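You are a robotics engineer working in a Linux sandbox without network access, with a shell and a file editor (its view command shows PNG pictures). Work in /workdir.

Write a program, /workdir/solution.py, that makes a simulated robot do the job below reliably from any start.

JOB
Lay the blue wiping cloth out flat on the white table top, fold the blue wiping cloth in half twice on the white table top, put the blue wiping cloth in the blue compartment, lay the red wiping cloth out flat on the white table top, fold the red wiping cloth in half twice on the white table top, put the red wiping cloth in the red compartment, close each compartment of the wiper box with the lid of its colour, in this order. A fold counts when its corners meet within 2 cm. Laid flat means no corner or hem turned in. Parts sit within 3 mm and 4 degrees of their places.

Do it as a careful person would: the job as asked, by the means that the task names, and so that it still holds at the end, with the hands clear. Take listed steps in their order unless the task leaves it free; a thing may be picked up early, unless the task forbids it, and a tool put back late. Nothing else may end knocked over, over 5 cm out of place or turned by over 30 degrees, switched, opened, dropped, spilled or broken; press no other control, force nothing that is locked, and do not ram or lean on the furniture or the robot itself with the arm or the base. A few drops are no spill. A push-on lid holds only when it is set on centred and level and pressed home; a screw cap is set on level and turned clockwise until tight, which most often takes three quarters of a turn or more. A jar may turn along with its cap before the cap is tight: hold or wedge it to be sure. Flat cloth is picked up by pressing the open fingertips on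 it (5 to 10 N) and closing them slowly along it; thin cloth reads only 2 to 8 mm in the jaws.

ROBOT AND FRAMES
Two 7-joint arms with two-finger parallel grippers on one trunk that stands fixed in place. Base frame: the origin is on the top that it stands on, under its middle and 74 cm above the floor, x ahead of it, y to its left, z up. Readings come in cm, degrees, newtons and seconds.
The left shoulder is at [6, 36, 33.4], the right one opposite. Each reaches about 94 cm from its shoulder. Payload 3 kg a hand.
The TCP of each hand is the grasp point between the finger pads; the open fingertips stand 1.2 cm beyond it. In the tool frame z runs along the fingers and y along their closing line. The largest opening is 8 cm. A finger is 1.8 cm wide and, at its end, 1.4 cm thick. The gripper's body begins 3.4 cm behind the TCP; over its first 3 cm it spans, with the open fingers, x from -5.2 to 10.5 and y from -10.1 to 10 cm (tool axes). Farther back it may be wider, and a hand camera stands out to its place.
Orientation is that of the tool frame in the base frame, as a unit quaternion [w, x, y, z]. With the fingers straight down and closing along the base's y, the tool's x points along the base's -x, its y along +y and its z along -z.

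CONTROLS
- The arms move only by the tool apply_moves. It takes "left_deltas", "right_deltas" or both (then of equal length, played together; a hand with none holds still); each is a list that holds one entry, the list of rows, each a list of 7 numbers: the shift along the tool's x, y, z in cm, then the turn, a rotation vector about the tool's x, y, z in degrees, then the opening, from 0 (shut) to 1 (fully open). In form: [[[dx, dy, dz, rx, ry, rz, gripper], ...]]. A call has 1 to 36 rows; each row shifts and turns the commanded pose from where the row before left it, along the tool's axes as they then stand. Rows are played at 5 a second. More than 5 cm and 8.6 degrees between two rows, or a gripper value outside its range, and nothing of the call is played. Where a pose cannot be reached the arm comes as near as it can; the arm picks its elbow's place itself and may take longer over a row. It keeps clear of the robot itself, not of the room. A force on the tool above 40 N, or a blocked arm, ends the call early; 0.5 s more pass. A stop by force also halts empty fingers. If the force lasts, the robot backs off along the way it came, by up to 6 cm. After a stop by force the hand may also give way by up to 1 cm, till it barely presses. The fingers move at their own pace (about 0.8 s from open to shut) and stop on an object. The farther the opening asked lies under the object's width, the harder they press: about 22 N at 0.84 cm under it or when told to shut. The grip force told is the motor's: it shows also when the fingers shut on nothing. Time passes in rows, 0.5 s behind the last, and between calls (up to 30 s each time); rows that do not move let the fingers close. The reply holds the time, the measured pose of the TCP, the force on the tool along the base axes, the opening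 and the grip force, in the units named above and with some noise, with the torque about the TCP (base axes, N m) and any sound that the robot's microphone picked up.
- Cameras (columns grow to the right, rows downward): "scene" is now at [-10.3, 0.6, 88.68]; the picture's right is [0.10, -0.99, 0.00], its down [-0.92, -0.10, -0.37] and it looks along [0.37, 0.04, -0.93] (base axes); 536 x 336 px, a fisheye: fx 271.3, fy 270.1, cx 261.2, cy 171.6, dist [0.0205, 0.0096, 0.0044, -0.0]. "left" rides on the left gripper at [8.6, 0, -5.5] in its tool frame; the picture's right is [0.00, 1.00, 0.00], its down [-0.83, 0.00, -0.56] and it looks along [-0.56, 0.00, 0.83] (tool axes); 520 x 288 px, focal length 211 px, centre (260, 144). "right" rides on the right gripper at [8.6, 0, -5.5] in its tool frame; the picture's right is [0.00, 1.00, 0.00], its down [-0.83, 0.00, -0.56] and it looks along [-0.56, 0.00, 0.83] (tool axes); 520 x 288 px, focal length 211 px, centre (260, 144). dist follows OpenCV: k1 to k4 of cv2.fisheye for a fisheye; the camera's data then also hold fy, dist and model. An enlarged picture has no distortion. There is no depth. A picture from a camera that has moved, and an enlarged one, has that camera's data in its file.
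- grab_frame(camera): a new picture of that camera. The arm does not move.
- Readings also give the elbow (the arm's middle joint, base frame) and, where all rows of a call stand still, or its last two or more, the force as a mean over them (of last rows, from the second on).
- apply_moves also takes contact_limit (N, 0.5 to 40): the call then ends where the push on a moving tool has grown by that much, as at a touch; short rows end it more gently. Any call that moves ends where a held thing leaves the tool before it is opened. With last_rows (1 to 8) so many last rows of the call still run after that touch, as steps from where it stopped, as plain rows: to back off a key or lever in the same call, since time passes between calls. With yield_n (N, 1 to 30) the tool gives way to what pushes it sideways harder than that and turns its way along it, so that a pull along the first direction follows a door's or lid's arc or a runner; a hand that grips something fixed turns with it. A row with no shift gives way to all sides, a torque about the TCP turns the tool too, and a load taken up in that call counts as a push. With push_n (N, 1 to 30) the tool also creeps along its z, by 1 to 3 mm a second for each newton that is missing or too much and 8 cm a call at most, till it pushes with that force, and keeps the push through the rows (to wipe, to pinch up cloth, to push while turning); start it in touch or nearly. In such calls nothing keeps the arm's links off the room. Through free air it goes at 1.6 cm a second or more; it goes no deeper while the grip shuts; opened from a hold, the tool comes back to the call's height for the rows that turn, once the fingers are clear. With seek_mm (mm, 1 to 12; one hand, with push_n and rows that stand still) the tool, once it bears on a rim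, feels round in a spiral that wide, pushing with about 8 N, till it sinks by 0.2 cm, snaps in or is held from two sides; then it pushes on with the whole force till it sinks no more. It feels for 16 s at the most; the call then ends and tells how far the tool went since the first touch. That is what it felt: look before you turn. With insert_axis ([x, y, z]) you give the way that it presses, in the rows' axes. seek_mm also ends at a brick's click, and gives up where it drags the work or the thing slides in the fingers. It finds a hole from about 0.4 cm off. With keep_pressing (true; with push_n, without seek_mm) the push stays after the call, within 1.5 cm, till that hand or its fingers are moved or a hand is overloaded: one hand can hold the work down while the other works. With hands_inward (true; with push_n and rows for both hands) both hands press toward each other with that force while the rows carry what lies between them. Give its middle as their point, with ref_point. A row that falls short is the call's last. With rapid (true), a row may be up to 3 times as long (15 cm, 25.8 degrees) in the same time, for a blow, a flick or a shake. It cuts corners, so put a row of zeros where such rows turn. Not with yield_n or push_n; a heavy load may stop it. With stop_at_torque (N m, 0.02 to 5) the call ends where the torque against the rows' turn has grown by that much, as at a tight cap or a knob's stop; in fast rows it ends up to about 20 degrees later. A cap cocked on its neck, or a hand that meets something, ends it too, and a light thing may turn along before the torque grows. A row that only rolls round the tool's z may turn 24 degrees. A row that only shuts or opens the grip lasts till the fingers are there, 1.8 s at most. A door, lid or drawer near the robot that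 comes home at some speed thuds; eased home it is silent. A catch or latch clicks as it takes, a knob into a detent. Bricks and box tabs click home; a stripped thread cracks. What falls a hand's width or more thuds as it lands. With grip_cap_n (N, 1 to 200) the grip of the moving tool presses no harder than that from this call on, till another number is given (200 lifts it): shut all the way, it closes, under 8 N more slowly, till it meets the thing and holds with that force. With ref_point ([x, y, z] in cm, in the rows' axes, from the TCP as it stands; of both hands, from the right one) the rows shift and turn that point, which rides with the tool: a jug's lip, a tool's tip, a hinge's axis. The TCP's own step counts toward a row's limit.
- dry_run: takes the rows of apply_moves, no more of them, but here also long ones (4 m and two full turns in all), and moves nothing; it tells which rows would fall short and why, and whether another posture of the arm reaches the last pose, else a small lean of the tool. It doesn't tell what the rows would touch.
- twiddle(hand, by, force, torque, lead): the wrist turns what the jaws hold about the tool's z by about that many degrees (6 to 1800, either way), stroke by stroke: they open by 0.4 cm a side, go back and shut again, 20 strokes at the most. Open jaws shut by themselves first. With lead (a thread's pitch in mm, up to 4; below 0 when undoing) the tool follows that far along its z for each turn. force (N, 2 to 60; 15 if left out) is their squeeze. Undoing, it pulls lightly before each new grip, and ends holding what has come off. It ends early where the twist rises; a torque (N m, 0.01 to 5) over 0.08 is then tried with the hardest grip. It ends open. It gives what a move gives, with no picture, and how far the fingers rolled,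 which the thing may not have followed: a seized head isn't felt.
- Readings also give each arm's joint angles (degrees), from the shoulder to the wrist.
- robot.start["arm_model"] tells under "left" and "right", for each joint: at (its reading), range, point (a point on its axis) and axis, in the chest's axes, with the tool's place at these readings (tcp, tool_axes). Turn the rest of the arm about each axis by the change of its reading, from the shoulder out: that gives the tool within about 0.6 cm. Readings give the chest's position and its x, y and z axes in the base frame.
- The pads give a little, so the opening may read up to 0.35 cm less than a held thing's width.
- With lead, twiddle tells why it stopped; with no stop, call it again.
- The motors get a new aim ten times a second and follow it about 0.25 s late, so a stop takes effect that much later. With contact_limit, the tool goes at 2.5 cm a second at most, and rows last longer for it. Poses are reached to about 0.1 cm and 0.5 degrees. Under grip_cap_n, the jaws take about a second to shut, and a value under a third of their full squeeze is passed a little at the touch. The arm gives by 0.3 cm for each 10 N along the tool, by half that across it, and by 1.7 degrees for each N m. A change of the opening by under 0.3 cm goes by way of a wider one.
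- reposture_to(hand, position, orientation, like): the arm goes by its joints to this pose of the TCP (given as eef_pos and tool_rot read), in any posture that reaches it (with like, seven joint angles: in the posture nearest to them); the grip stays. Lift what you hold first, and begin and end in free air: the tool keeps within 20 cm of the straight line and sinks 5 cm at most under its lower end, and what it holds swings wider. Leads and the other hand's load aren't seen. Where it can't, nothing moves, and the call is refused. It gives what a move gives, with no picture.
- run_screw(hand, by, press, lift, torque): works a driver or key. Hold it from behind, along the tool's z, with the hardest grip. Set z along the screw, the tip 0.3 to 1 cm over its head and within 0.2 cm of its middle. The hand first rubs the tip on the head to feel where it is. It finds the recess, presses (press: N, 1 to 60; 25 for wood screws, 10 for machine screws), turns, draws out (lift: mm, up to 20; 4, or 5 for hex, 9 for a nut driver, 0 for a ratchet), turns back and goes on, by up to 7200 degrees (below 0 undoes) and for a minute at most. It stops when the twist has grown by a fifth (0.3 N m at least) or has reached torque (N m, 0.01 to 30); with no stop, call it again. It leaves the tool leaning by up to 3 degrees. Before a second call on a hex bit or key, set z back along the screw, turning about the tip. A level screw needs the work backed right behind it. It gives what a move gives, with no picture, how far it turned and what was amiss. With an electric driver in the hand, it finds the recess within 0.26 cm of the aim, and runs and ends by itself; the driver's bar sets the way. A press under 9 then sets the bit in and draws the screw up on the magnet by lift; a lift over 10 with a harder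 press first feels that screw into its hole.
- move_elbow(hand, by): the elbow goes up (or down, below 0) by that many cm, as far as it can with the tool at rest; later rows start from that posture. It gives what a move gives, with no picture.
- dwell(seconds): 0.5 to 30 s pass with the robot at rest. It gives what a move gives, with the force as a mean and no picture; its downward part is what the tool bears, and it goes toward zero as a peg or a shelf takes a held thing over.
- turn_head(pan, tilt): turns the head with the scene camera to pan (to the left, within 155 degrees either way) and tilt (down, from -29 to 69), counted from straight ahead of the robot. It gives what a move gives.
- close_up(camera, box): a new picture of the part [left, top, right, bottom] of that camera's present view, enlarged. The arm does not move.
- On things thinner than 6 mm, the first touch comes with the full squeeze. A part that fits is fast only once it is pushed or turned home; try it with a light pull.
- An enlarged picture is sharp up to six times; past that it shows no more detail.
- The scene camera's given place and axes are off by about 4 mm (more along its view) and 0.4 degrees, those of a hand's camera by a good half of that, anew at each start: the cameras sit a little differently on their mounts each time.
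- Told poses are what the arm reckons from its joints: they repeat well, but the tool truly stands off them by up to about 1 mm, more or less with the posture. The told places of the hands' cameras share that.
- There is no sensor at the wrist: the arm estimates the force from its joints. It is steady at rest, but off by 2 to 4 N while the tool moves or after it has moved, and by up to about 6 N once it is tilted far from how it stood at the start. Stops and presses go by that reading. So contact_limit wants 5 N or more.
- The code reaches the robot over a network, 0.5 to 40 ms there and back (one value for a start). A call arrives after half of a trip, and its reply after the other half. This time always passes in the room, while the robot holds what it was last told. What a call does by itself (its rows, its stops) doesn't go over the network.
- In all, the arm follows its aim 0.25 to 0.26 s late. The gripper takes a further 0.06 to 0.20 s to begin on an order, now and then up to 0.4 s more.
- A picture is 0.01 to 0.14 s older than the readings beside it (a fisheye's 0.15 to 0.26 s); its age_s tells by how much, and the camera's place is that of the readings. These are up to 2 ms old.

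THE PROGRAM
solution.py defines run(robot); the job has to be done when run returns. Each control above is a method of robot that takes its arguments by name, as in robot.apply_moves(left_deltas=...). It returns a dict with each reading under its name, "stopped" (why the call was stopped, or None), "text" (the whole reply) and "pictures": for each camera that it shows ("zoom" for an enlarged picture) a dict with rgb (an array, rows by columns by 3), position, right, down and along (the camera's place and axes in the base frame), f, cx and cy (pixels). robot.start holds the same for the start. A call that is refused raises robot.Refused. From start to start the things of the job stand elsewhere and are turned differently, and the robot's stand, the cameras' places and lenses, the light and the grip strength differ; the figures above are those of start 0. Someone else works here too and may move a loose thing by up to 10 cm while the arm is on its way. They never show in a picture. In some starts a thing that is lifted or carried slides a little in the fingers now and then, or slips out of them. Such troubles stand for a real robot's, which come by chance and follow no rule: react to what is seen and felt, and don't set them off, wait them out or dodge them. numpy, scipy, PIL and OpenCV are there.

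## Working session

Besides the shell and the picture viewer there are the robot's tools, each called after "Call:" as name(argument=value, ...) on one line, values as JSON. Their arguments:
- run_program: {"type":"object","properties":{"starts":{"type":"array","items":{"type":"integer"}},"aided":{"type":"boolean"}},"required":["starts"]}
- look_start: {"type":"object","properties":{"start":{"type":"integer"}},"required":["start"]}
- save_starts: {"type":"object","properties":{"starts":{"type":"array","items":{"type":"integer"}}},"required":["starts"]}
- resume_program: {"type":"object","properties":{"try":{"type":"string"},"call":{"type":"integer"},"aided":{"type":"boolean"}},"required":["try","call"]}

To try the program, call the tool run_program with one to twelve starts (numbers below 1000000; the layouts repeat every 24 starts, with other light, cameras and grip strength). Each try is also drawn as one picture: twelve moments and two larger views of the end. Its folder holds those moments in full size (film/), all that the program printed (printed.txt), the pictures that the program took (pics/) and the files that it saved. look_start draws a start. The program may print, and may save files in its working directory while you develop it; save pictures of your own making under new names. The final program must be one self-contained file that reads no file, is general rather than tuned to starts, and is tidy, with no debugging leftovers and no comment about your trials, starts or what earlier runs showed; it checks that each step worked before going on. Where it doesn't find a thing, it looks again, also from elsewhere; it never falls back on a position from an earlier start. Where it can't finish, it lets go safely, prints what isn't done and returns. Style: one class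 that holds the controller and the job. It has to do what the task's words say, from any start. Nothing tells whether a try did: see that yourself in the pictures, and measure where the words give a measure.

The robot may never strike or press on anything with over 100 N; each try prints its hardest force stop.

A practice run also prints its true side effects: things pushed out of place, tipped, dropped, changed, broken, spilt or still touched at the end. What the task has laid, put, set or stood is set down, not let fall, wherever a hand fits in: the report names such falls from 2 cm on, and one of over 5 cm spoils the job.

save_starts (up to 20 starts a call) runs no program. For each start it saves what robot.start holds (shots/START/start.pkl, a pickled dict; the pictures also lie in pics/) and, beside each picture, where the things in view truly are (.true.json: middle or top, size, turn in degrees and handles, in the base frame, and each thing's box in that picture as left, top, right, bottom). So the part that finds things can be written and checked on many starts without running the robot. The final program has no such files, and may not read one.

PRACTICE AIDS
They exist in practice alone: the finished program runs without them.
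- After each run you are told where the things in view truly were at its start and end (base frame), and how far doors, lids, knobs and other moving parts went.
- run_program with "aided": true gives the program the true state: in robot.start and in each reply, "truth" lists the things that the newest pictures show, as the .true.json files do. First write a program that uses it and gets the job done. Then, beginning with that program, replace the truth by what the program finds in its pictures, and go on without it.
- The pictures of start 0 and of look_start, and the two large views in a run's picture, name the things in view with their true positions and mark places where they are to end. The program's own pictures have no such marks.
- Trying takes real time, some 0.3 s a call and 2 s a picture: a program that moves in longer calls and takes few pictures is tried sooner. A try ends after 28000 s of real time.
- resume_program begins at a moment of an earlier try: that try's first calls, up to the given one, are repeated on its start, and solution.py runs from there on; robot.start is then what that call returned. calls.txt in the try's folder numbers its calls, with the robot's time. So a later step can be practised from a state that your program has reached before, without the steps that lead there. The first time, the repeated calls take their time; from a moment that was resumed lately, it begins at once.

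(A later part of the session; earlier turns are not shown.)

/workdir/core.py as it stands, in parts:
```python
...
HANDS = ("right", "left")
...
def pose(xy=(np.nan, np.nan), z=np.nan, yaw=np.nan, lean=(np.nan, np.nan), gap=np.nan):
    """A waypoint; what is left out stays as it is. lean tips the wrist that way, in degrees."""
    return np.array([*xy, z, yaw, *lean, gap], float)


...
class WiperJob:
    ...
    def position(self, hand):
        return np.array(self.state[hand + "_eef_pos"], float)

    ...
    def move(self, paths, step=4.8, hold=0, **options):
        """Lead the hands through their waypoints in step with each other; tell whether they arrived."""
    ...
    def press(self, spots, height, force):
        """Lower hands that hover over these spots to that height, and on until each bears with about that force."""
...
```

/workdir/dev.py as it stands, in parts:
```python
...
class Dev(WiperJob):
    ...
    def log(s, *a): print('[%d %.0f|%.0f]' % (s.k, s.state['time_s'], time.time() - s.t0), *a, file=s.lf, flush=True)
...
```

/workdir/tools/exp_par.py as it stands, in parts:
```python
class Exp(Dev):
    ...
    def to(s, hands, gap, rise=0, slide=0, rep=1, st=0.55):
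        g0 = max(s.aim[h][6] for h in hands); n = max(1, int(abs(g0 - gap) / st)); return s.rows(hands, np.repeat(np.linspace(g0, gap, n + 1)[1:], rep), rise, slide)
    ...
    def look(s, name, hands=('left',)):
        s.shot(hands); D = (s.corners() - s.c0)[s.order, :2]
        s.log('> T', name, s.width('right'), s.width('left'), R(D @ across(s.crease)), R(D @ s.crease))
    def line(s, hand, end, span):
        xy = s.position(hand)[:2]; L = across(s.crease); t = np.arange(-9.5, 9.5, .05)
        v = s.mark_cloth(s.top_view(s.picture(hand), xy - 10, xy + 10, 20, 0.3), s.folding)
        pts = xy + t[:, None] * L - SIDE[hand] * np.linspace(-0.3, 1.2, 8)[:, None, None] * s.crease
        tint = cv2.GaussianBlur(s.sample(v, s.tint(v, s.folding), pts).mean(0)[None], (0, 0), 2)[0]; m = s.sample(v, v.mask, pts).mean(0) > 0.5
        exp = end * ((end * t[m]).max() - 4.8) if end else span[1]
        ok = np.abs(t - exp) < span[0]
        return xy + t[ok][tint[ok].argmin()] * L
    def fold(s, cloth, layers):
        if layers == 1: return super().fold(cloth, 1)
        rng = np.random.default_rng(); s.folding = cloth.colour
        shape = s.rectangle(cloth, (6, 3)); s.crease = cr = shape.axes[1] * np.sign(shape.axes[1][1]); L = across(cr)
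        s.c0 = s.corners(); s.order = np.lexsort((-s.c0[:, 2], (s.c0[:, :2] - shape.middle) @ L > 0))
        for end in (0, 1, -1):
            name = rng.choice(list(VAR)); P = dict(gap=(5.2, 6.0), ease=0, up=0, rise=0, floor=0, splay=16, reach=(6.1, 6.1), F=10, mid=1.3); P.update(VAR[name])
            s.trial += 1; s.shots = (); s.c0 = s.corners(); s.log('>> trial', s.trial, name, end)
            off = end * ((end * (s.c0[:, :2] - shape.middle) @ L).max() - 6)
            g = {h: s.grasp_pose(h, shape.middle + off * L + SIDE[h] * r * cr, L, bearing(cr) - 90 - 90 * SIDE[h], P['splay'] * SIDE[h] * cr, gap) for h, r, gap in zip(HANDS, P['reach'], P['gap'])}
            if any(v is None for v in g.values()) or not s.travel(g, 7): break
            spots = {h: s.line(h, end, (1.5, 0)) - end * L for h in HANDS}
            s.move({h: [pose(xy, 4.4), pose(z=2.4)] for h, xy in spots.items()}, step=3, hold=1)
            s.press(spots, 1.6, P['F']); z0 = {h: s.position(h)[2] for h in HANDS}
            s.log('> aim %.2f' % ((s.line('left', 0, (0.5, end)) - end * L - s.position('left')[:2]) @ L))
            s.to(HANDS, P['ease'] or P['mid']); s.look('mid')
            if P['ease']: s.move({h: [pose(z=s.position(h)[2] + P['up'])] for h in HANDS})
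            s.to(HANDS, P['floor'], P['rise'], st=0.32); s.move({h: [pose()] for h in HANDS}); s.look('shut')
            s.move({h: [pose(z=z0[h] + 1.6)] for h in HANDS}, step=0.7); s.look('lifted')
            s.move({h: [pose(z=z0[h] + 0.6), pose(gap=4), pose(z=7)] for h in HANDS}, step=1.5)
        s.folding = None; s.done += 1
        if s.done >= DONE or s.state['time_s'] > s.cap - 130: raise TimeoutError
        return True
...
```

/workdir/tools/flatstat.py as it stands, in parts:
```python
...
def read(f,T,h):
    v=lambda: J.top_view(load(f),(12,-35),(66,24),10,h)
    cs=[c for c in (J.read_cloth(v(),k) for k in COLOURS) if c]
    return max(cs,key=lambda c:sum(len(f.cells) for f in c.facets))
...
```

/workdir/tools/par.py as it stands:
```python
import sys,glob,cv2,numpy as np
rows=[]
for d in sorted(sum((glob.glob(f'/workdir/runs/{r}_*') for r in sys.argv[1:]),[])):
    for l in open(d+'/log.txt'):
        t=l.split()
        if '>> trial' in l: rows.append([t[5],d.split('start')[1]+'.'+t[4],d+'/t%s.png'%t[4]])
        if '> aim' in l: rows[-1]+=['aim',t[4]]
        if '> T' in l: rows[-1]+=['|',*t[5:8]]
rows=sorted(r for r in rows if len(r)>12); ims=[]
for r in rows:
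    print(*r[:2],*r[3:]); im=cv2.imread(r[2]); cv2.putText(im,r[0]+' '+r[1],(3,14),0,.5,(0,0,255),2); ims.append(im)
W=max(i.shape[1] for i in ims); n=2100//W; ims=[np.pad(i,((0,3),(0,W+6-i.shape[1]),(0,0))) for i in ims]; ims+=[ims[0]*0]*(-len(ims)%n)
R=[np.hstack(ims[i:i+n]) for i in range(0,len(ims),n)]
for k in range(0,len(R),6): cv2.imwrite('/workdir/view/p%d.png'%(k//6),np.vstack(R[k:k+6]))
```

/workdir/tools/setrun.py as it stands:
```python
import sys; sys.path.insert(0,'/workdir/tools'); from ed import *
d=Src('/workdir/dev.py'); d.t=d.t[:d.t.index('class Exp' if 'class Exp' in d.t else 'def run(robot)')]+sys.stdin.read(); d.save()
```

View /workdir/view/p0.png

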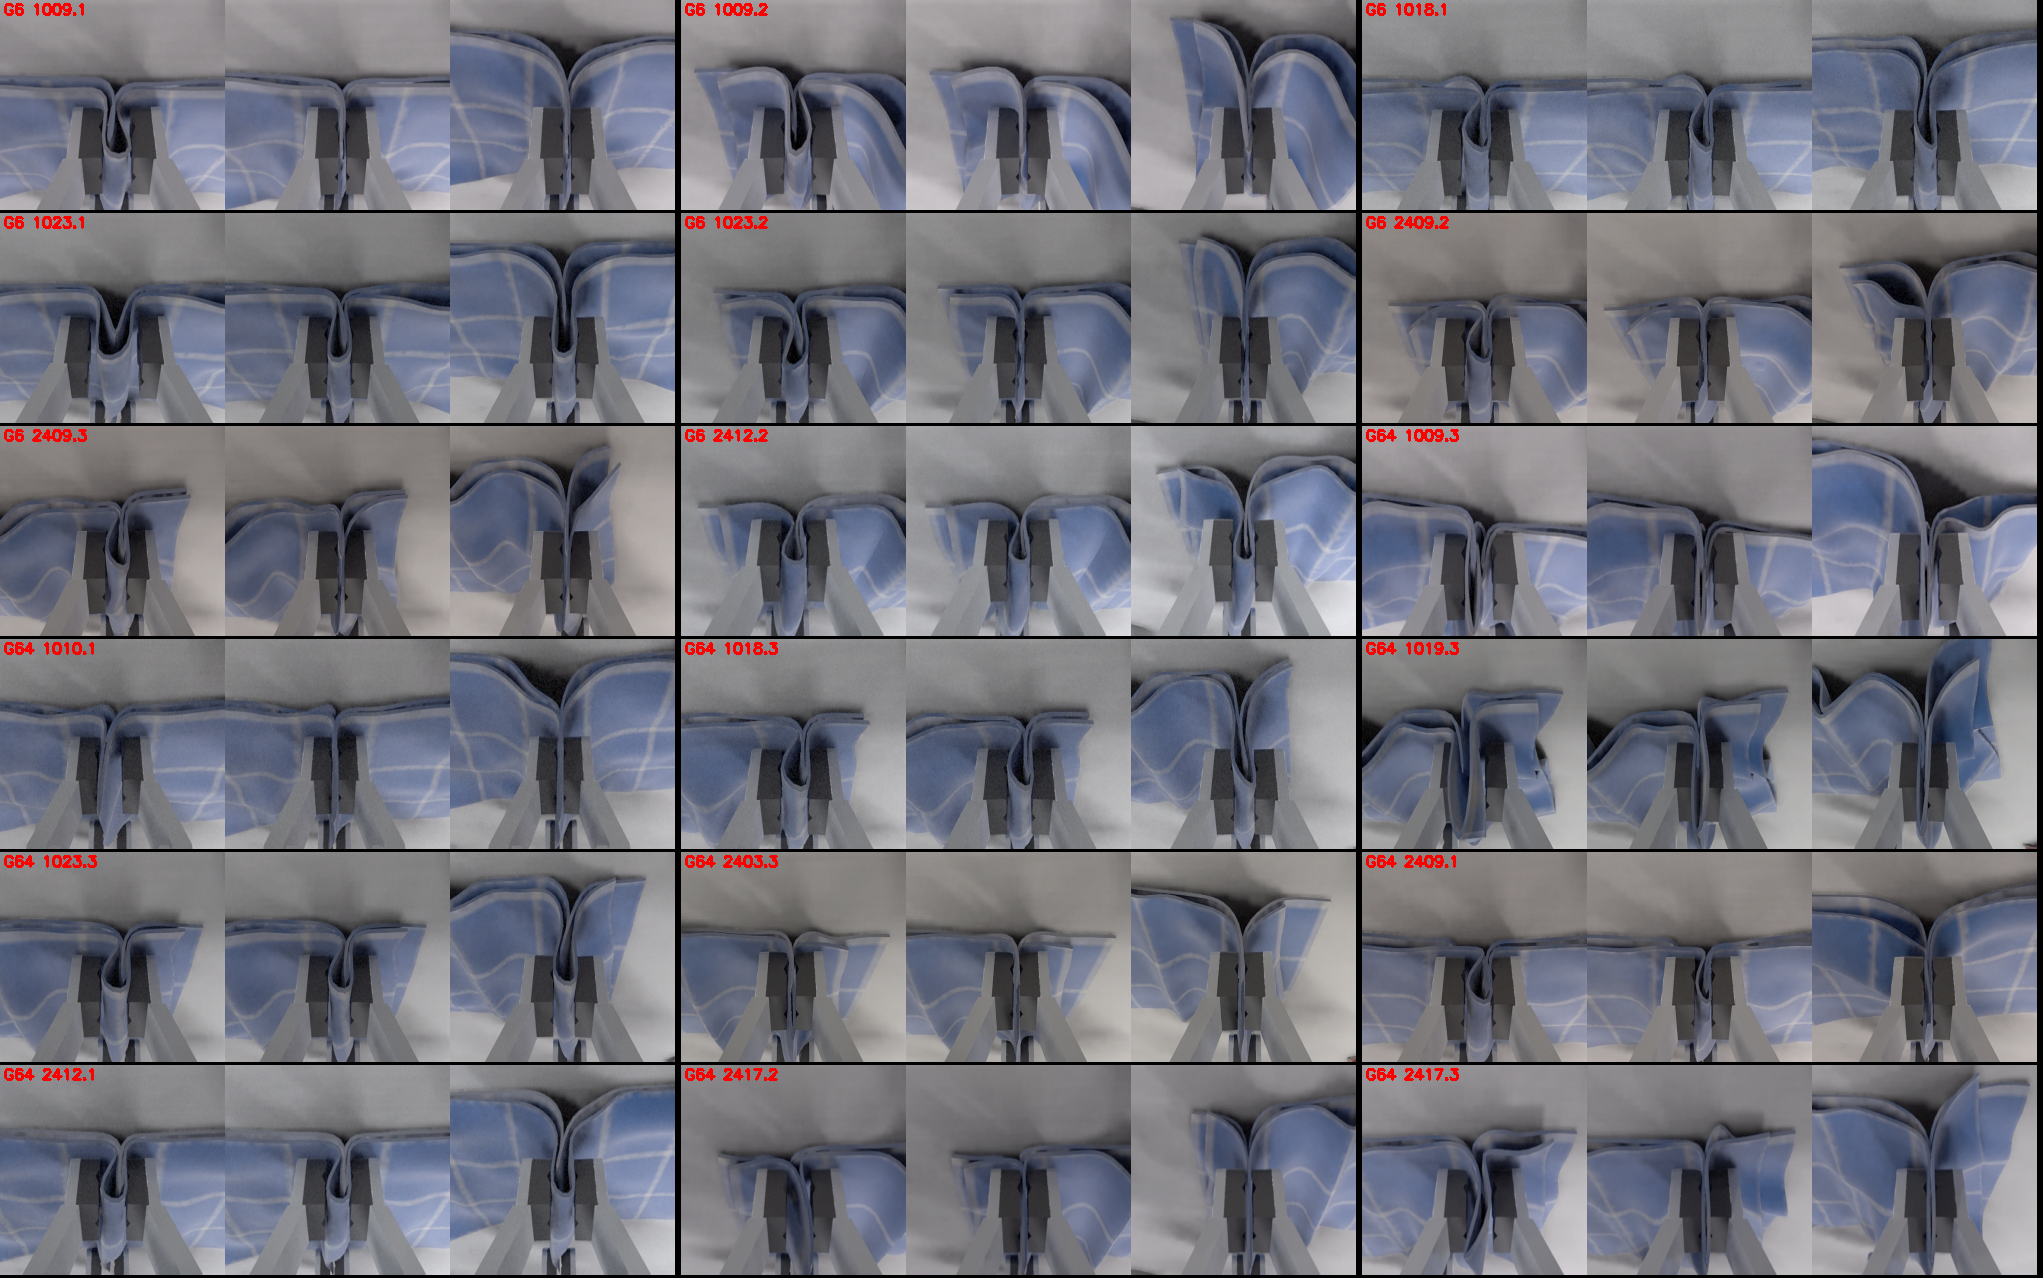

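```bash
cd /workdir; python3 - <<'E'
import glob,cv2,numpy as np
rows=[]
for st,idx in (('1023',[0,1,2]),('1018',[0,1,2])):
    f=sorted(glob.glob(f'runs/060_start{st}/pics/*zoom*.png'))[-9:]
    ims=[cv2.imread(f[i]) for i in idx]; print(ims[0].shape)
    rows.append(np.hstack([cv2.resize((255*(i/255)**.55).astype(np.uint8)[i.shape[0]//6:,i.shape[1]//5:-i.shape[1]//5],(480,620)) for i in ims]))
cv2.imwrite('view/a.png',np.vstack(rows))
E
```

```text
(288, 520, 3)
(288, 520, 3)
```

View /workdir/view/a.png

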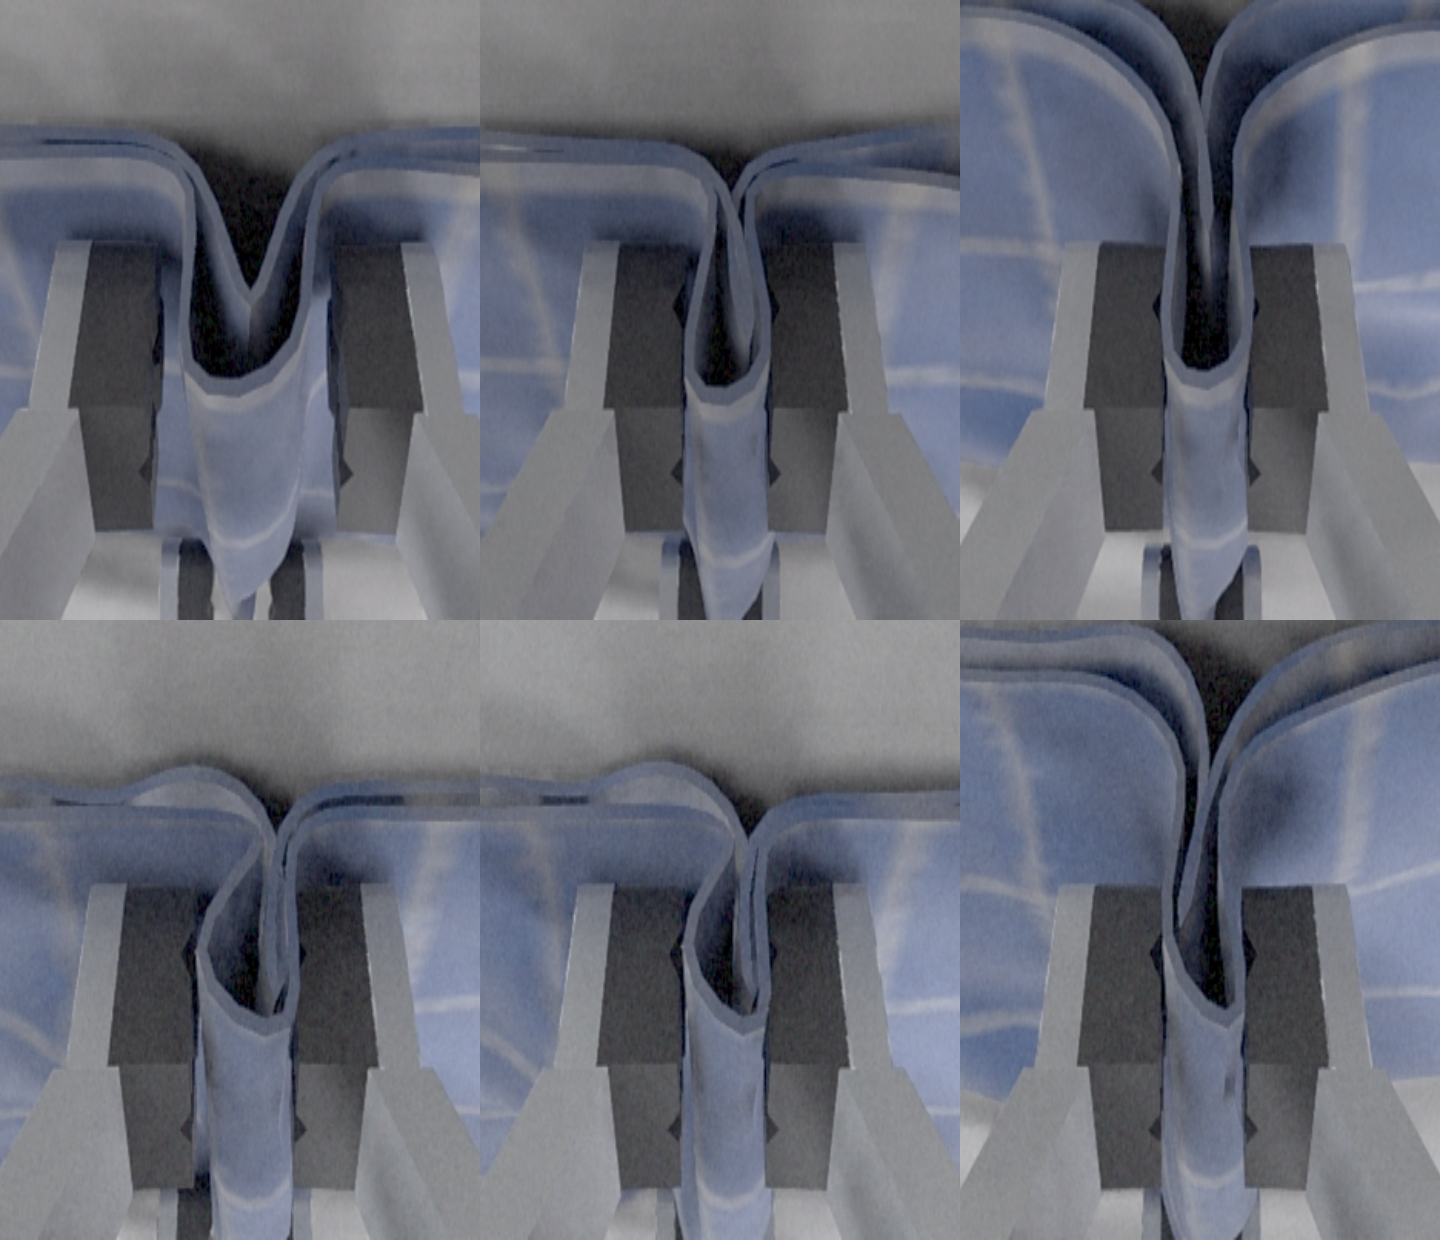

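View /workdir/view/p1.png

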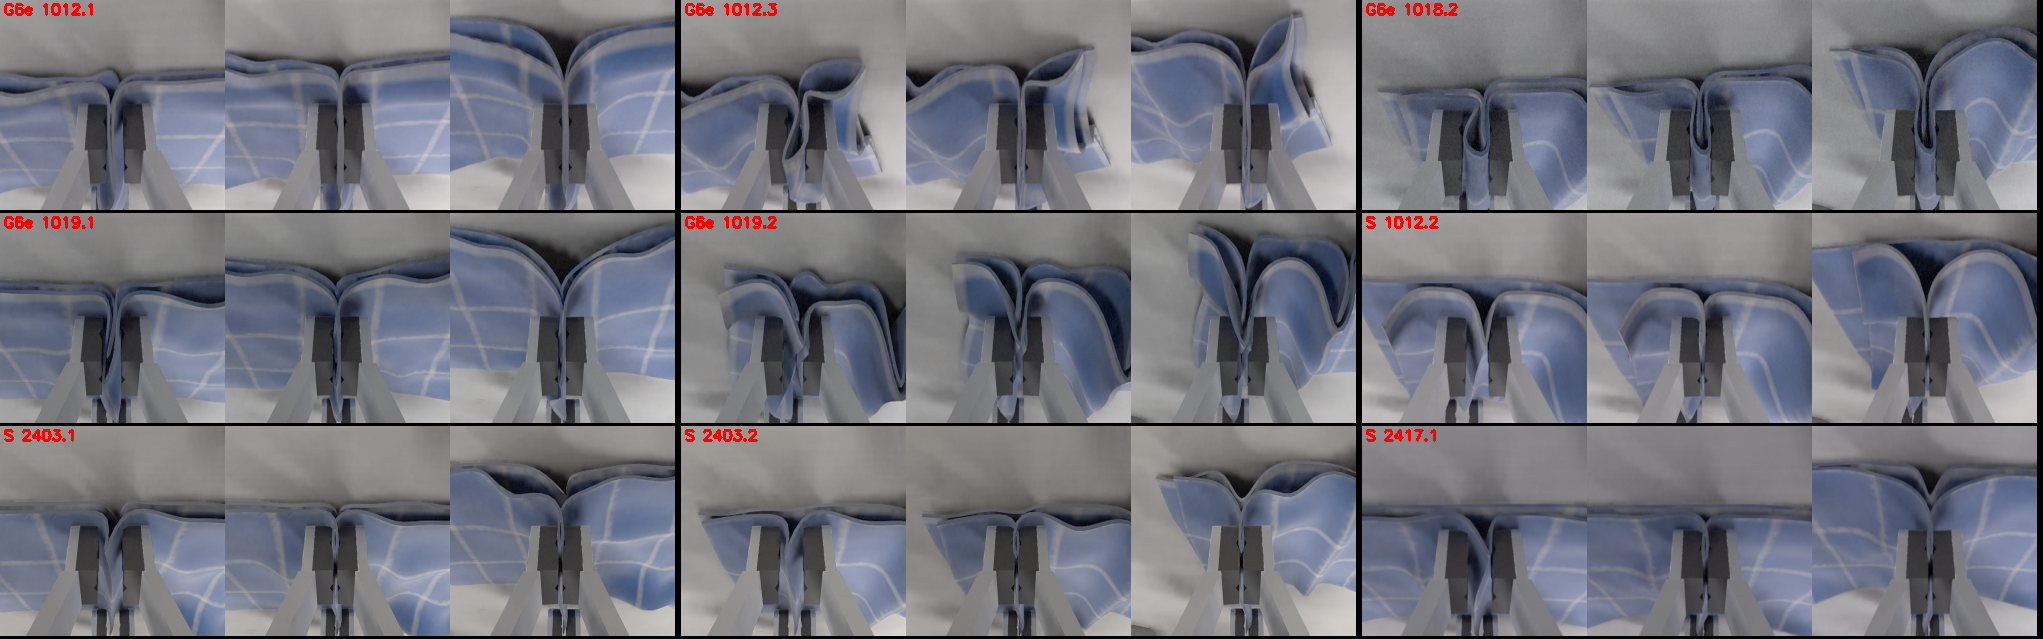

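```bash
cd /workdir; python3 - <<'E'
t=open('tools/exp_par.py').read()
t=t.replace("""            s.log('> aim %.2f' % ((s.line('left', 0, (0.5, end)) - end * L - s.position('left')[:2]) @ L))
""","""            s.to(HANDS, P['first']); s.look('first')
            s.move({h: [pose(z=z0[h] + 0.7), pose(gap=P['first'] + total - gap)] for h, total, gap in zip(HANDS, P['total'], P['gap'])})
            s.press(spots, 1.6, P['F']); s.to(HANDS, 2.2); s.look('second')
""").replace("gap=(5.2, 6.0), ease=0, up=0, rise=0,","gap=(3.7, 3.7), first=1.6, total=(6, 6), ease=1.0, up=0, rise=0.4,").replace("s.to(HANDS, P['ease'] or P['mid']); s.look('mid')","s.to(HANDS, P['ease'] or P['mid'])")
open('tools/exp_par.py','w').write(t)
E
sed -i 's/len(r)>12/len(r)>16/; s/n=2100\/\/W/n=1900\/\/W/; s/range(0,len(R),6): cv2.imwrite(\(.*\)k\/\/6),np.vstack(R\[k:k+6\]))/range(0,len(R),7): cv2.imwrite(\1k\/\/7),np.vstack(R[k:k+7]))/' tools/par.py
sed "s/VARS/dict(T1=dict(),T2=dict(first=2.3,total=(5.4,6.1)),T3=dict(first=1.0,total=(5.6,6.3)))/; s/CAP/300/; s/DONE/1/" tools/exp_par.py | python3 tools/setrun.py
```

```text
(no output)
```

Call:
run_program(starts=[1018,1019,1023,2403,2409,2417,2410,2411,2415,2427,2441,2433], aided=true)

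```text
start 1018: the program ran to its end; ended at 301 s after 162 calls; force stops 4, the hardest at 40 N; side effects: wiper blue is still touched; picture: runs/061_start1018/film.png
truly, at the start (base frame, cm): blue wiping cloth middle [51.0, -21.4, 1.7], its own corners [[49.7, -22.0, 0.1], [44.6, -13.9, 3.7], [49.7, -25.8, 2.6], [61.0, -27.6, 0.1]], 25% lying open; white table top top [19.5, 11.0, 0.0], turned 90.0 degrees; blue compartment top [48.3, 39.0, 0.4], turned 90.0 degrees; red wiping cloth middle [28.6, -22.0, 1.6], its own corners [[27.8, -31.8, 0.1], [30.9, -23.8, 0.1], [37.0, -11.1, 1.1], [18.5, -24.8, 0.1]], 29% lying open; red compartment top [28.7, 39.0, 0.4], turned 90.0 degrees; blue lid middle [19.6, 62.1, 1.8], turned -173.0 degrees; red lid middle [47.6, 71.6, 1.8], turned -130.0 degrees
truly, at the end (base frame, cm): blue wiping cloth middle [41.7, -1.7, 0.2], its own corners [[36.2, 13.2, 0.6], [56.6, -7.3, 0.1], [56.5, -7.0, 1.3], [36.8, 13.0, 0.6]], 50% lying open; white table top top [19.5, 11.0, 0.0], turned 90.0 degrees; blue compartment top [48.3, 39.0, 0.4], turned 90.0 degrees; red wiping cloth middle [46.9, -47.5, 2.0], its own corners [[43.5, -50.4, 0.1], [49.4, -46.2, 0.1], [60.0, -47.9, 0.1], [40.7, -46.6, 0.1]], 24% lying open; red compartment top [28.7, 39.0, 0.4], turned 90.0 degrees; red lid middle [47.6, 71.6, 1.8], turned -130.0 degrees; wiper box middle [38.5, 39.0, 2.5], turned 90.0 degrees

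start 1019: the program ran to its end; ended at 292 s after 177 calls; force stops 0; side effects: none; picture: runs/061_start1019/film.png
truly, at the start (base frame, cm): blue wiping cloth middle [50.4, -24.6, 1.9], its own corners [[49.1, -24.5, 0.1], [44.8, -18.0, 3.4], [50.8, -26.9, 2.5], [59.5, -29.7, 0.1]], 27% lying open; white table top top [19.5, 11.0, 0.0], turned 90.0 degrees; blue compartment top [48.3, 39.0, 0.4], turned 90.0 degrees; red wiping cloth middle [20.3, -21.5, 1.7], its own corners [[17.7, -31.0, 0.1], [22.4, -22.8, 0.1], [28.7, -10.1, 0.2], [12.5, -25.1, 0.1]], 29% lying open; red compartment top [28.7, 39.0, 0.4], turned 90.0 degrees; blue lid middle [23.4, 62.2, 1.8], turned -101.0 degrees; red lid middle [47.6, 62.0, 1.8], turned 0.0 degrees; wiper box middle [38.5, 39.0, 2.5], turned 90.0 degrees
truly, at the end (base frame, cm): blue wiping cloth middle [42.1, -0.6, 0.4], its own corners [[37.2, 14.0, 0.5], [56.7, -6.0, 0.1], [54.6, -2.7, 0.8], [38.2, 13.6, 0.2]], 48% lying open; white table top top [19.5, 11.0, 0.0], turned 90.0 degrees; blue compartment top [48.3, 39.0, 0.4], turned 90.0 degrees; red wiping cloth middle [46.2, -45.3, 2.0], its own corners [[44.0, -49.3, 0.1], [48.4, -43.3, 0.3], [56.4, -47.3, 0.1], [41.2, -38.1, 0.1]], 21% lying open; red compartment top [28.7, 39.0, 0.4], turned 90.0 degrees; red lid middle [47.6, 62.0, 1.8], turned 0.0 degrees; wiper box middle [38.5, 39.0, 2.5], turned 90.0 degrees

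start 1023: the program ran to its end; ended at 242 s after 152 calls; force stops 0; side effects: none; picture: runs/061_start1023/film.png
truly, at the start (base frame, cm): blue wiping cloth middle [50.4, -26.0, 1.8], its own corners [[49.8, -25.9, 0.8], [48.8, -14.9, 0.1], [46.7, -29.1, 4.4], [59.2, -32.5, 0.1]], 27% lying open; white table top top [19.5, 11.0, 0.0], turned 90.0 degrees; blue compartment top [48.3, 39.0, 0.4], turned 90.0 degrees; red wiping cloth middle [25.0, -18.4, 1.7], its own corners [[29.1, -29.2, 0.1], [27.3, -19.0, 0.1], [30.4, -5.9, 0.3], [13.1, -22.2, 0.1]], 30% lying open; red compartment top [28.7, 39.0, 0.4], turned 90.0 degrees; blue lid middle [25.4, 62.7, 1.8], turned 0.0 degrees; red lid middle [48.9, 63.7, 1.8], turned 97.0 degrees; wiper box middle [38.5, 39.0, 2.5], turned 90.0 degrees
truly, at the end (base frame, cm): blue wiping cloth middle [44.2, -0.1, 0.4], its own corners [[40.5, 14.5, 0.3], [41.6, 13.8, 0.2], [56.8, -3.4, 0.3], [57.6, -5.7, 0.1]], 46% lying open; white table top top [19.5, 11.0, 0.0], turned 90.0 degrees; blue compartment top [48.3, 39.0, 0.4], turned 90.0 degrees; red wiping cloth middle [49.4, -44.6, 1.7], its own corners [[51.2, -55.5, -0.9], [52.0, -45.1, 0.1], [61.3, -40.8, 0.1], [44.8, -42.3, 0.1]], 25% lying open; red compartment top [28.7, 39.0, 0.4], turned 90.0 degrees; red lid middle [48.9, 63.7, 1.8], turned 97.0 degrees; wiper box middle [38.5, 39.0, 2.5], turned 90.0 degrees

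start 2403: the program ran to its end; ended at 247 s after 151 calls; force stops 0; side effects: none; picture: runs/061_start2403/film.png
truly, at the start (base frame, cm): blue wiping cloth middle [48.5, -15.3, 1.8], its own corners [[47.1, -16.9, 0.1], [41.3, -9.3, 3.0], [44.9, -18.1, 5.2], [58.4, -21.1, 0.1]], 25% lying open; white table top top [19.5, 11.0, 0.0], turned 90.0 degrees; blue compartment top [48.3, 39.0, 0.4], turned 90.0 degrees; red wiping cloth middle [22.5, -16.7, 1.5], its own corners [[23.2, -27.4, 0.1], [26.2, -18.1, 0.1], [31.3, -6.5, 0.1], [14.7, -11.4, 0.1]], 32% lying open; red compartment top [28.7, 39.0, 0.4], turned 90.0 degrees; blue lid middle [14.7, 65.6, 1.8], turned 129.0 degrees; red lid middle [48.7, 61.6, 1.8], turned 94.0 degrees
truly, at the end (base frame, cm): blue wiping cloth middle [42.5, -0.7, 0.4], its own corners [[56.4, -6.7, 0.1], [37.9, 14.2, 0.1], [39.7, 13.7, 0.1], [54.8, -3.7, 0.5]], 47% lying open; white table top top [19.5, 11.0, 0.0], turned 90.0 degrees; blue compartment top [48.3, 39.0, 0.4], turned 90.0 degrees; red wiping cloth middle [46.6, -46.2, 2.0], its own corners [[46.1, -51.7, 0.1], [52.5, -45.4, 0.2], [56.2, -47.5, 0.4], [47.1, -46.4, 0.1]], 22% lying open; red compartment top [28.7, 39.0, 0.4], turned 90.0 degrees; blue lid middle [14.7, 65.6, 1.8], turned 129.0 degrees; red lid middle [48.7, 61.6, 1.8], turned 94.0 degrees; wiper box middle [38.5, 39.0, 2.5], turned 90.0 degrees

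start 2409: the program ran to its end; ended at 300 s after 158 calls; force stops 3, the hardest at 40 N; side effects: wiper blue is still touched; picture: runs/061_start2409/film.png
truly, at the start (base frame, cm): blue wiping cloth middle [50.2, -26.1, 1.7], its own corners [[49.1, -26.0, 0.1], [43.7, -20.5, 2.9], [46.5, -29.9, 2.8], [58.8, -31.2, 0.1]], 26% lying open; white table top top [19.5, 11.0, 0.0], turned 90.0 degrees; blue compartment top [48.3, 39.0, 0.4], turned 90.0 degrees; red wiping cloth middle [21.7, -18.7, 1.4], its own corners [[21.9, -28.8, 0.1], [24.4, -20.3, 0.1], [27.8, -5.5, 0.1], [11.5, -22.4, 0.1]], 33% lying open; red compartment top [28.7, 39.0, 0.4], turned 90.0 degrees; blue lid middle [18.3, 61.2, 1.8], turned 174.0 degrees; red lid middle [42.7, 61.8, 1.8], turned 80.0 degrees
truly, at the end (base frame, cm): blue wiping cloth middle [31.2, -3.8, 0.5], its own corners [[26.7, 14.1, 2.6], [19.9, -11.3, 1.1], [48.7, -16.1, 1.1], [22.5, -11.3, 1.7]], 48% lying open; white table top top [19.5, 11.0, 0.0], turned 90.0 degrees; red wiping cloth middle [46.7, -44.5, 2.4], its own corners [[54.1, -46.3, 0.1], [46.7, -37.5, 0.5], [52.6, -46.0, 0.3], [38.7, -43.3, 0.1]], 19% lying open; red compartment top [28.7, 39.0, 0.4], turned 90.0 degrees; blue lid middle [18.3, 61.2, 1.8], turned 174.0 degrees; red lid middle [42.7, 61.8, 1.8], turned 80.0 degrees; wiper box middle [38.5, 39.0, 2.5], turned 90.0 degrees

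start 2417: the program ran to its end; ended at 300 s after 164 calls; force stops 0; side effects: wiper blue is still touched; picture: runs/061_start2417/film.png
truly, at the start (base frame, cm): blue wiping cloth middle [46.6, -15.6, 1.8], its own corners [[46.0, -15.1, 0.1], [43.8, -6.3, 4.0], [46.2, -19.2, 0.4], [55.6, -21.7, 0.1]], 25% lying open; white table top top [19.5, 11.0, 0.0], turned 90.0 degrees; blue compartment top [48.3, 39.0, 0.4], turned 90.0 degrees; red wiping cloth middle [18.0, -19.9, 1.4], its own corners [[19.1, -30.2, 0.1], [22.0, -21.3, 0.1], [24.2, -7.1, 0.1], [5.4, -20.5, 0.1]], 35% lying open; red compartment top [28.7, 39.0, 0.4], turned 90.0 degrees; blue lid middle [25.1, 63.9, 1.8], turned 89.0 degrees; red lid middle [48.6, 61.1, 1.8], turned 90.0 degrees; wiper box middle [38.5, 39.0, 2.5], turned 90.0 degrees
truly, at the end (base frame, cm): blue wiping cloth middle [43.1, 0.3, 0.5], its own corners [[57.4, -5.2, 0.4], [56.8, -3.4, 1.0], [42.5, 11.7, 1.7], [38.0, 14.2, 0.1]], 45% lying open; white table top top [19.5, 11.0, 0.0], turned 90.0 degrees; blue compartment top [48.3, 39.0, 0.4], turned 90.0 degrees; red wiping cloth middle [47.8, -45.4, 2.4], its own corners [[50.6, -56.2, 0.0], [49.3, -43.1, 0.1], [58.0, -45.4, 0.1], [50.5, -39.3, 0.1]], 19% lying open; red compartment top [28.7, 39.0, 0.4], turned 90.0 degrees; red lid middle [48.6, 61.1, 1.8], turned 90.0 degrees; wiper box middle [38.5, 39.0, 2.5], turned 90.0 degrees

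start 2410: the program ran to its end; ended at 257 s after 157 calls; force stops 0; side effects: none; picture: runs/061_start2410/film.png
truly, at the start (base frame, cm): blue wiping cloth middle [51.0, -21.4, 1.7], its own corners [[49.7, -22.0, 0.1], [44.6, -13.9, 3.7], [49.7, -25.8, 2.6], [61.0, -27.6, 0.1]], 25% lying open; white table top top [19.5, 11.0, 0.0], turned 90.0 degrees; blue compartment top [48.3, 39.0, 0.4], turned 90.0 degrees; red wiping cloth middle [28.6, -22.0, 1.6], its own corners [[27.8, -31.8, 0.1], [30.9, -23.8, 0.1], [37.0, -11.1, 1.1], [18.5, -24.8, 0.1]], 29% lying open; red compartment top [28.7, 39.0, 0.4], turned 90.0 degrees; blue lid middle [19.6, 62.1, 1.8], turned -173.0 degrees; red lid middle [47.6, 71.6, 1.8], turned -130.0 degrees
truly, at the end (base frame, cm): blue wiping cloth middle [43.1, -1.0, 0.4], its own corners [[38.9, 12.9, 0.1], [40.2, 12.4, 0.3], [55.8, -2.8, 0.5], [57.1, -5.5, 0.3]], 45% lying open; white table top top [19.5, 11.0, 0.0], turned 90.0 degrees; blue compartment top [48.3, 39.0, 0.4], turned 90.0 degrees; red wiping cloth middle [46.9, -45.8, 1.6], its own corners [[45.6, -57.0, -2.7], [48.7, -44.8, 0.1], [58.0, -44.5, 0.6], [45.4, -47.9, 0.1]], 26% lying open; red compartment top [28.7, 39.0, 0.4], turned 90.0 degrees; red lid middle [47.6, 71.6, 1.8], turned -130.0 degrees; wiper box middle [38.5, 39.0, 2.5], turned 90.0 degrees

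start 2411: the program ran to its end; ended at 273 s after 169 calls; force stops 0; side effects: none; picture: runs/061_start2411/film.png
truly, at the start (base frame, cm): blue wiping cloth middle [50.4, -24.5, 1.9], its own corners [[49.1, -24.5, 0.1], [44.8, -18.0, 3.4], [50.9, -26.9, 2.5], [59.6, -29.6, 0.1]], 27% lying open; white table top top [19.5, 11.0, 0.0], turned 90.0 degrees; blue compartment top [48.3, 39.0, 0.4], turned 90.0 degrees; red wiping cloth middle [20.3, -21.5, 1.7], its own corners [[17.7, -31.0, 0.1], [22.4, -22.8, 0.1], [28.7, -10.1, 0.2], [12.5, -25.1, 0.1]], 29% lying open; red compartment top [28.7, 39.0, 0.4], turned 90.0 degrees; blue lid middle [23.3, 62.2, 1.8], turned -101.0 degrees; red lid middle [47.6, 62.0, 1.8], turned 0.0 degrees
truly, at the end (base frame, cm): blue wiping cloth middle [41.6, -0.2, 0.4], its own corners [[36.4, 13.4, 0.5], [35.5, 13.6, 0.1], [55.7, -5.5, 0.1], [54.6, -3.8, 0.3]], 45% lying open; white table top top [19.5, 11.0, 0.0], turned 90.0 degrees; blue compartment top [48.3, 39.0, 0.4], turned 90.0 degrees; red wiping cloth middle [45.6, -46.4, 2.5], its own corners [[40.2, -48.5, 0.1], [50.9, -43.9, 0.1], [56.4, -48.3, 0.1], [43.3, -46.9, 0.6]], 17% lying open; red compartment top [28.7, 39.0, 0.4], turned 90.0 degrees; red lid middle [47.6, 62.0, 1.8], turned 0.0 degrees; wiper box middle [38.5, 39.0, 2.5], turned 90.0 degrees

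start 2415: the program ran to its end; ended at 300 s after 149 calls; force stops 7, the hardest at 40 N; side effects: none; picture: runs/061_start2415/film.png
truly, at the start (base frame, cm): blue wiping cloth middle [50.5, -25.9, 1.8], its own corners [[49.8, -25.8, 0.8], [48.8, -14.8, 0.1], [46.7, -29.0, 4.4], [59.2, -32.4, 0.1]], 27% lying open; white table top top [19.5, 11.0, 0.0], turned 90.0 degrees; blue compartment top [48.3, 39.0, 0.4], turned 90.0 degrees; red wiping cloth middle [25.0, -18.3, 1.7], its own corners [[29.1, -29.1, 0.1], [27.4, -19.0, 0.1], [30.4, -5.9, 0.3], [13.1, -22.2, 0.1]], 30% lying open; red compartment top [28.7, 39.0, 0.4], turned 90.0 degrees; blue lid middle [25.4, 62.7, 1.8], turned 0.0 degrees; red lid middle [48.9, 63.8, 1.8], turned 97.0 degrees; wiper box middle [38.5, 39.0, 2.5], turned 90.0 degrees
truly, at the end (base frame, cm): blue wiping cloth middle [41.6, -0.4, 0.2], its own corners [[56.1, -14.6, 1.4], [27.0, -14.3, 0.1], [27.0, 14.3, 0.5], [56.6, 13.9, 0.2]], 94% lying open; white table top top [19.5, 11.0, 0.0], turned 90.0 degrees; blue compartment top [48.3, 39.0, 0.4], turned 90.0 degrees; red wiping cloth middle [49.0, -44.3, 2.0], its own corners [[53.8, -52.1, 0.1], [55.0, -43.7, 0.1], [59.5, -45.6, 0.6], [46.1, -46.8, 0.1]], 24% lying open; red compartment top [28.7, 39.0, 0.4], turned 90.0 degrees; blue lid middle [25.4, 62.7, 1.8], turned 0.0 degrees; red lid middle [48.9, 63.8, 1.8], turned 97.0 degrees; wiper box middle [38.5, 39.0, 2.5], turned 90.0 degrees

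start 2427: the program ran to its end; ended at 303 s after 154 calls; force stops 0; side effects: none; picture: runs/061_start2427/film.png
truly, at the start (base frame, cm): blue wiping cloth middle [48.5, -15.3, 1.8], its own corners [[47.1, -16.9, 0.1], [41.3, -9.3, 3.0], [44.9, -18.1, 5.2], [58.4, -21.1, 0.1]], 25% lying open; white table top top [19.5, 11.0, 0.0], turned 90.0 degrees; blue compartment top [48.3, 39.0, 0.4], turned 90.0 degrees; red wiping cloth middle [22.5, -16.7, 1.5], its own corners [[23.2, -27.4, 0.1], [26.2, -18.1, 0.1], [31.3, -6.5, 0.1], [14.7, -11.4, 0.1]], 32% lying open; red compartment top [28.7, 39.0, 0.4], turned 90.0 degrees; blue lid middle [14.7, 65.6, 1.8], turned 129.0 degrees; red lid middle [48.7, 61.6, 1.8], turned 94.0 degrees
truly, at the end (base frame, cm): blue wiping cloth middle [40.7, -0.1, 0.8], its own corners [[37.8, -16.9, 0.4], [57.9, 4.1, 0.1], [30.8, 14.1, 0.1], [40.5, -8.0, 0.9]], 59% lying open; white table top top [19.5, 11.0, 0.0], turned 90.0 degrees; blue compartment top [48.3, 39.0, 0.4], turned 90.0 degrees; red wiping cloth middle [47.4, -45.9, 2.2], its own corners [[48.2, -42.8, 0.1], [51.4, -43.5, 0.5], [58.0, -45.8, 0.4], [47.3, -39.6, 0.1]], 18% lying open; red compartment top [28.7, 39.0, 0.4], turned 90.0 degrees; blue lid middle [14.7, 65.6, 1.8], turned 129.0 degrees; red lid middle [48.7, 61.6, 1.8], turned 94.0 degrees; wiper box middle [38.5, 39.0, 2.5], turned 90.0 degrees

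start 2441: the program ran to its end; ended at 286 s after 175 calls; force stops 0; side effects: none; picture: runs/061_start2441/film.png
truly, at the start (base frame, cm): blue wiping cloth middle [46.6, -15.6, 1.8], its own corners [[46.0, -15.1, 0.1], [43.8, -6.3, 4.0], [46.2, -19.2, 0.4], [55.6, -21.7, 0.1]], 25% lying open; white table top top [19.5, 11.0, 0.0], turned 90.0 degrees; blue compartment top [48.3, 39.0, 0.4], turned 90.0 degrees; red wiping cloth middle [18.0, -19.9, 1.4], its own corners [[19.1, -30.2, 0.1], [22.0, -21.3, 0.1], [24.2, -7.1, 0.1], [5.4, -20.5, 0.1]], 35% lying open; red compartment top [28.7, 39.0, 0.4], turned 90.0 degrees; blue lid middle [25.1, 63.9, 1.8], turned 89.0 degrees; red lid middle [48.6, 61.1, 1.8], turned 90.0 degrees
truly, at the end (base frame, cm): blue wiping cloth middle [42.5, -1.7, 0.4], its own corners [[40.8, 11.2, 0.9], [38.0, 13.0, 0.1], [55.7, -7.5, 0.1], [55.1, -6.5, 0.3]], 45% lying open; white table top top [19.5, 11.0, 0.0], turned 90.0 degrees; blue compartment top [48.3, 39.0, 0.4], turned 90.0 degrees; red wiping cloth middle [47.7, -48.1, 1.9], its own corners [[48.4, -51.1, 0.1], [53.0, -48.7, 0.3], [56.4, -51.2, 0.1], [46.3, -46.4, 0.2]], 23% lying open; red compartment top [28.7, 39.0, 0.4], turned 90.0 degrees; red lid middle [48.6, 61.1, 1.8], turned 90.0 degrees; wiper box middle [38.5, 39.0, 2.5], turned 90.0 degrees

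start 2433: the program ran to its end; ended at 237 s after 149 calls; force stops 0; side effects: none; picture: runs/061_start2433/film.png
truly, at the start (base frame, cm): blue wiping cloth middle [50.2, -26.1, 1.7], its own corners [[49.1, -25.9, 0.1], [43.7, -20.5, 2.9], [46.5, -29.9, 2.8], [58.8, -31.2, 0.1]], 26% lying open; white table top top [19.5, 11.0, 0.0], turned 90.0 degrees; blue compartment top [48.3, 39.0, 0.4], turned 90.0 degrees; red wiping cloth middle [21.7, -18.7, 1.4], its own corners [[21.9, -28.8, 0.1], [24.4, -20.3, 0.1], [27.8, -5.5, 0.1], [11.6, -22.3, 0.1]], 33% lying open; red compartment top [28.7, 39.0, 0.4], turned 90.0 degrees; blue lid middle [18.3, 61.2, 1.8], turned 174.0 degrees; red lid middle [42.7, 61.8, 1.8], turned 80.0 degrees
truly, at the end (base frame, cm): blue wiping cloth middle [42.3, -2.6, 0.4], its own corners [[39.6, 12.5, 0.1], [41.1, 11.5, 0.2], [54.4, -11.5, 0.2], [54.4, -12.0, 0.1]], 46% lying open; white table top top [19.5, 11.0, 0.0], turned 90.0 degrees; blue compartment top [48.3, 39.0, 0.4], turned 90.0 degrees; red wiping cloth middle [48.5, -46.0, 2.3], its own corners [[46.8, -45.3, 0.1], [52.6, -41.1, 0.1], [54.1, -47.1, 0.1], [44.1, -45.8, 0.2]], 21% lying open; red compartment top [28.7, 39.0, 0.4], turned 90.0 degrees; red lid middle [42.7, 61.8, 1.8], turned 80.0 degrees; wiper box middle [38.5, 39.0, 2.5], turned 90.0 degrees
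```

```bash
cd /workdir; cat runs/061_*/printed.txt | tail -5; python3 tools/par.py 061
```

```text
T1 1019.2 | 1.6 1.57 [0.0,0.0,-1.1,-0.5] | 2.17 2.13 [0.0,0.0,-1.1,-0.4] | 0.46 1.09 [-0.2,-0.1,-1.5,-0.7] | 0.46 1.09 [-0.2,-0.1,-1.9,-1.0]
T1 1023.1 | 1.54 1.54 [0.8,0.6,-1.1,-0.9] | 2.13 2.13 [1.4,0.9,-1.5,-1.3] | 0.32 0.27 [2.5,1.1,-2.0,-1.7] | 0.32 0.27 [2.8,1.1,-2.1,-1.7]
T1 1023.2 | 1.57 1.59 [0.0,-0.1,-1.2,-1.1] | 2.0 2.13 [-0.1,-0.1,-1.1,-0.8] | 0.46 0.24 [-0.1,-0.1,-1.8,-0.6] | 0.46 0.24 [-0.1,-0.1,-2.0,-0.6]
T1 2403.1 | 1.45 1.51 [0.9,0.8,-1.2,-0.9] | 2.21 2.15 [1.5,1.1,-1.6,-1.0] | 0.43 0.29 [1.8,1.0,-2.8,-1.1] | 0.43 0.29 [2.0,1.0,-3.0,-1.1]
T1 2403.2 | 1.57 1.57 [0.0,0.0,-1.3,-1.3] | 2.19 2.23 [0.6,0.6,-0.7,-0.8] | 0.39 0.43 [1.1,1.1,-1.2,-1.3] | 0.39 0.43 [1.1,1.1,-1.5,-1.6]
T1 2411.1 | 1.48 1.62 [1.2,1.1,-1.1,-1.2] | 2.03 2.09 [1.9,1.9,-1.8,-1.8] | 0.29 0.99 [2.6,2.3,-1.6,-1.6] | 0.29 0.99 [2.8,2.4,-1.6,-1.6]
T1 2433.1 | 1.39 1.48 [1.0,0.9,-1.1,-1.1] | 2.11 2.2 [1.3,1.0,-1.8,-1.5] | 0.29 0.25 [1.2,0.5,-2.2,-1.5] | 0.29 0.25 [1.5,0.6,-2.2,-1.6]
T1 2433.2 | 1.91 1.87 [-0.1,-0.1,-1.0,-0.6] | 2.18 2.12 [-0.1,-0.1,-1.4,-0.6] | 0.43 0.36 [0.0,0.0,-2.3,-1.2] | 0.43 0.31 [0.0,0.0,-2.8,-1.8]
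T1 2441.1 | 1.6 1.53 [1.0,0.9,-1.2,-1.3] | 2.12 2.06 [1.5,1.5,-1.9,-1.9] | 0.54 0.95 [2.1,2.3,-2.0,-2.0] | 0.54 0.95 [2.2,2.4,-2.0,-2.0]
T2 2403.3 | 2.29 2.23 [0.6,0.7,0.4,0.3] | 2.13 2.17 [1.5,1.3,-0.2,-0.1] | 0.18 0.94 [1.6,0.6,-0.6,-0.6] | 0.18 0.94 [1.8,-0.0,-0.6,-0.6]
T2 2410.1 | 2.28 2.31 [0.6,0.6,-0.7,-0.8] | 2.15 2.21 [1.6,1.4,-2.0,-1.9] | 0.43 0.46 [2.8,1.8,-3.5,-2.6] | 0.43 0.46 [3.0,1.8,-3.6,-2.7]
T2 2410.2 | 2.24 2.31 [0.0,0.0,-0.7,-0.6] | 2.08 2.08 [0.0,0.0,-1.1,-1.0] | 0.43 1.02 [0.0,-0.1,-1.3,-1.2] | 0.43 1.02 [0.0,-0.1,-1.8,-1.5]
T2 2410.3 | 2.28 2.31 [0.6,0.7,0.0,0.0] | 2.24 2.24 [1.3,1.1,0.1,0.1] | 0.17 0.36 [2.8,1.1,0.3,0.2] | 0.17 0.36 [2.7,1.3,0.3,0.2]
T2 2411.3 | 2.29 2.2 [0.8,0.8,0.3,0.3] | 2.2 2.15 [1.1,1.1,1.0,0.5] | 0.0 0.26 [1.3,0.4,1.1,0.6] | 0.0 0.26 [1.7,0.1,1.1,0.6]
T2 2417.1 | 2.29 2.26 [0.6,0.7,-0.8,-0.7] | 2.16 2.13 [1.8,1.8,-2.0,-2.0] | 0.39 0.49 [4.0,2.3,-2.7,-2.2] | 0.39 0.49 [4.0,2.6,-3.0,-2.2]
T3 1019.1 | 0.94 0.92 [1.4,1.3,-1.5,-1.5] | 2.17 2.15 [1.7,1.7,-2.1,-2.0] | 0.49 0.36 [2.8,2.4,-3.0,-2.8] | 0.48 0.36 [3.0,2.6,-3.2,-2.9]
T3 1019.3 | 0.87 0.97 [1.1,0.1,0.0,0.0] | 2.16 2.21 [1.1,-0.4,0.1,0.1] | 0.53 0.32 [3.0,-0.5,0.1,-0.0] | 0.53 0.3 [2.6,-0.7,0.1,-0.0]
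T3 1023.3 | 1.03 0.89 [1.4,1.1,-0.3,-0.6] | 2.19 2.16 [0.8,0.5,-0.9,-1.3] | 0.32 0.41 [1.3,1.2,-1.6,-1.9] | 0.3 0.41 [1.6,1.5,-1.6,-1.9]
T3 2411.2 | 0.93 0.99 [0.0,0.0,-1.5,-1.4] | 2.23 2.23 [-0.4,-0.4,-0.8,-0.7] | 0.0 0.23 [-0.7,-0.6,-2.3,-0.9] | 0.0 0.23 [-0.7,-0.6,-2.3,-0.8]
T3 2433.3 | 0.88 0.95 [-0.9,-0.4,-0.3,-0.3] | 2.21 2.2 [-1.7,-1.2,-1.0,-1.0] | 0.32 0.0 [-1.5,-1.2,-1.7,-1.7] | 0.31 0.0 [-1.5,-1.2,-1.7,-1.7]
T3 2441.2 | 0.94 0.92 [0.0,0.0,-1.4,-0.8] | 2.14 2.14 [0.0,-0.1,-1.6,-0.6] | 0.19 0.26 [-0.1,-0.2,-4.7,0.3] | 0.19 0.26 [-0.1,-0.2,-3.5,0.2]
T3 2441.3 | 0.97 0.87 [0.9,1.3,0.0,0.1] | 2.45 2.23 [-0.1,0.5,0.1,0.1] | 0.44 0.39 [0.7,1.3,-0.2,-0.1] | 0.44 0.39 [1.3,1.7,-0.3,-0.2]
```

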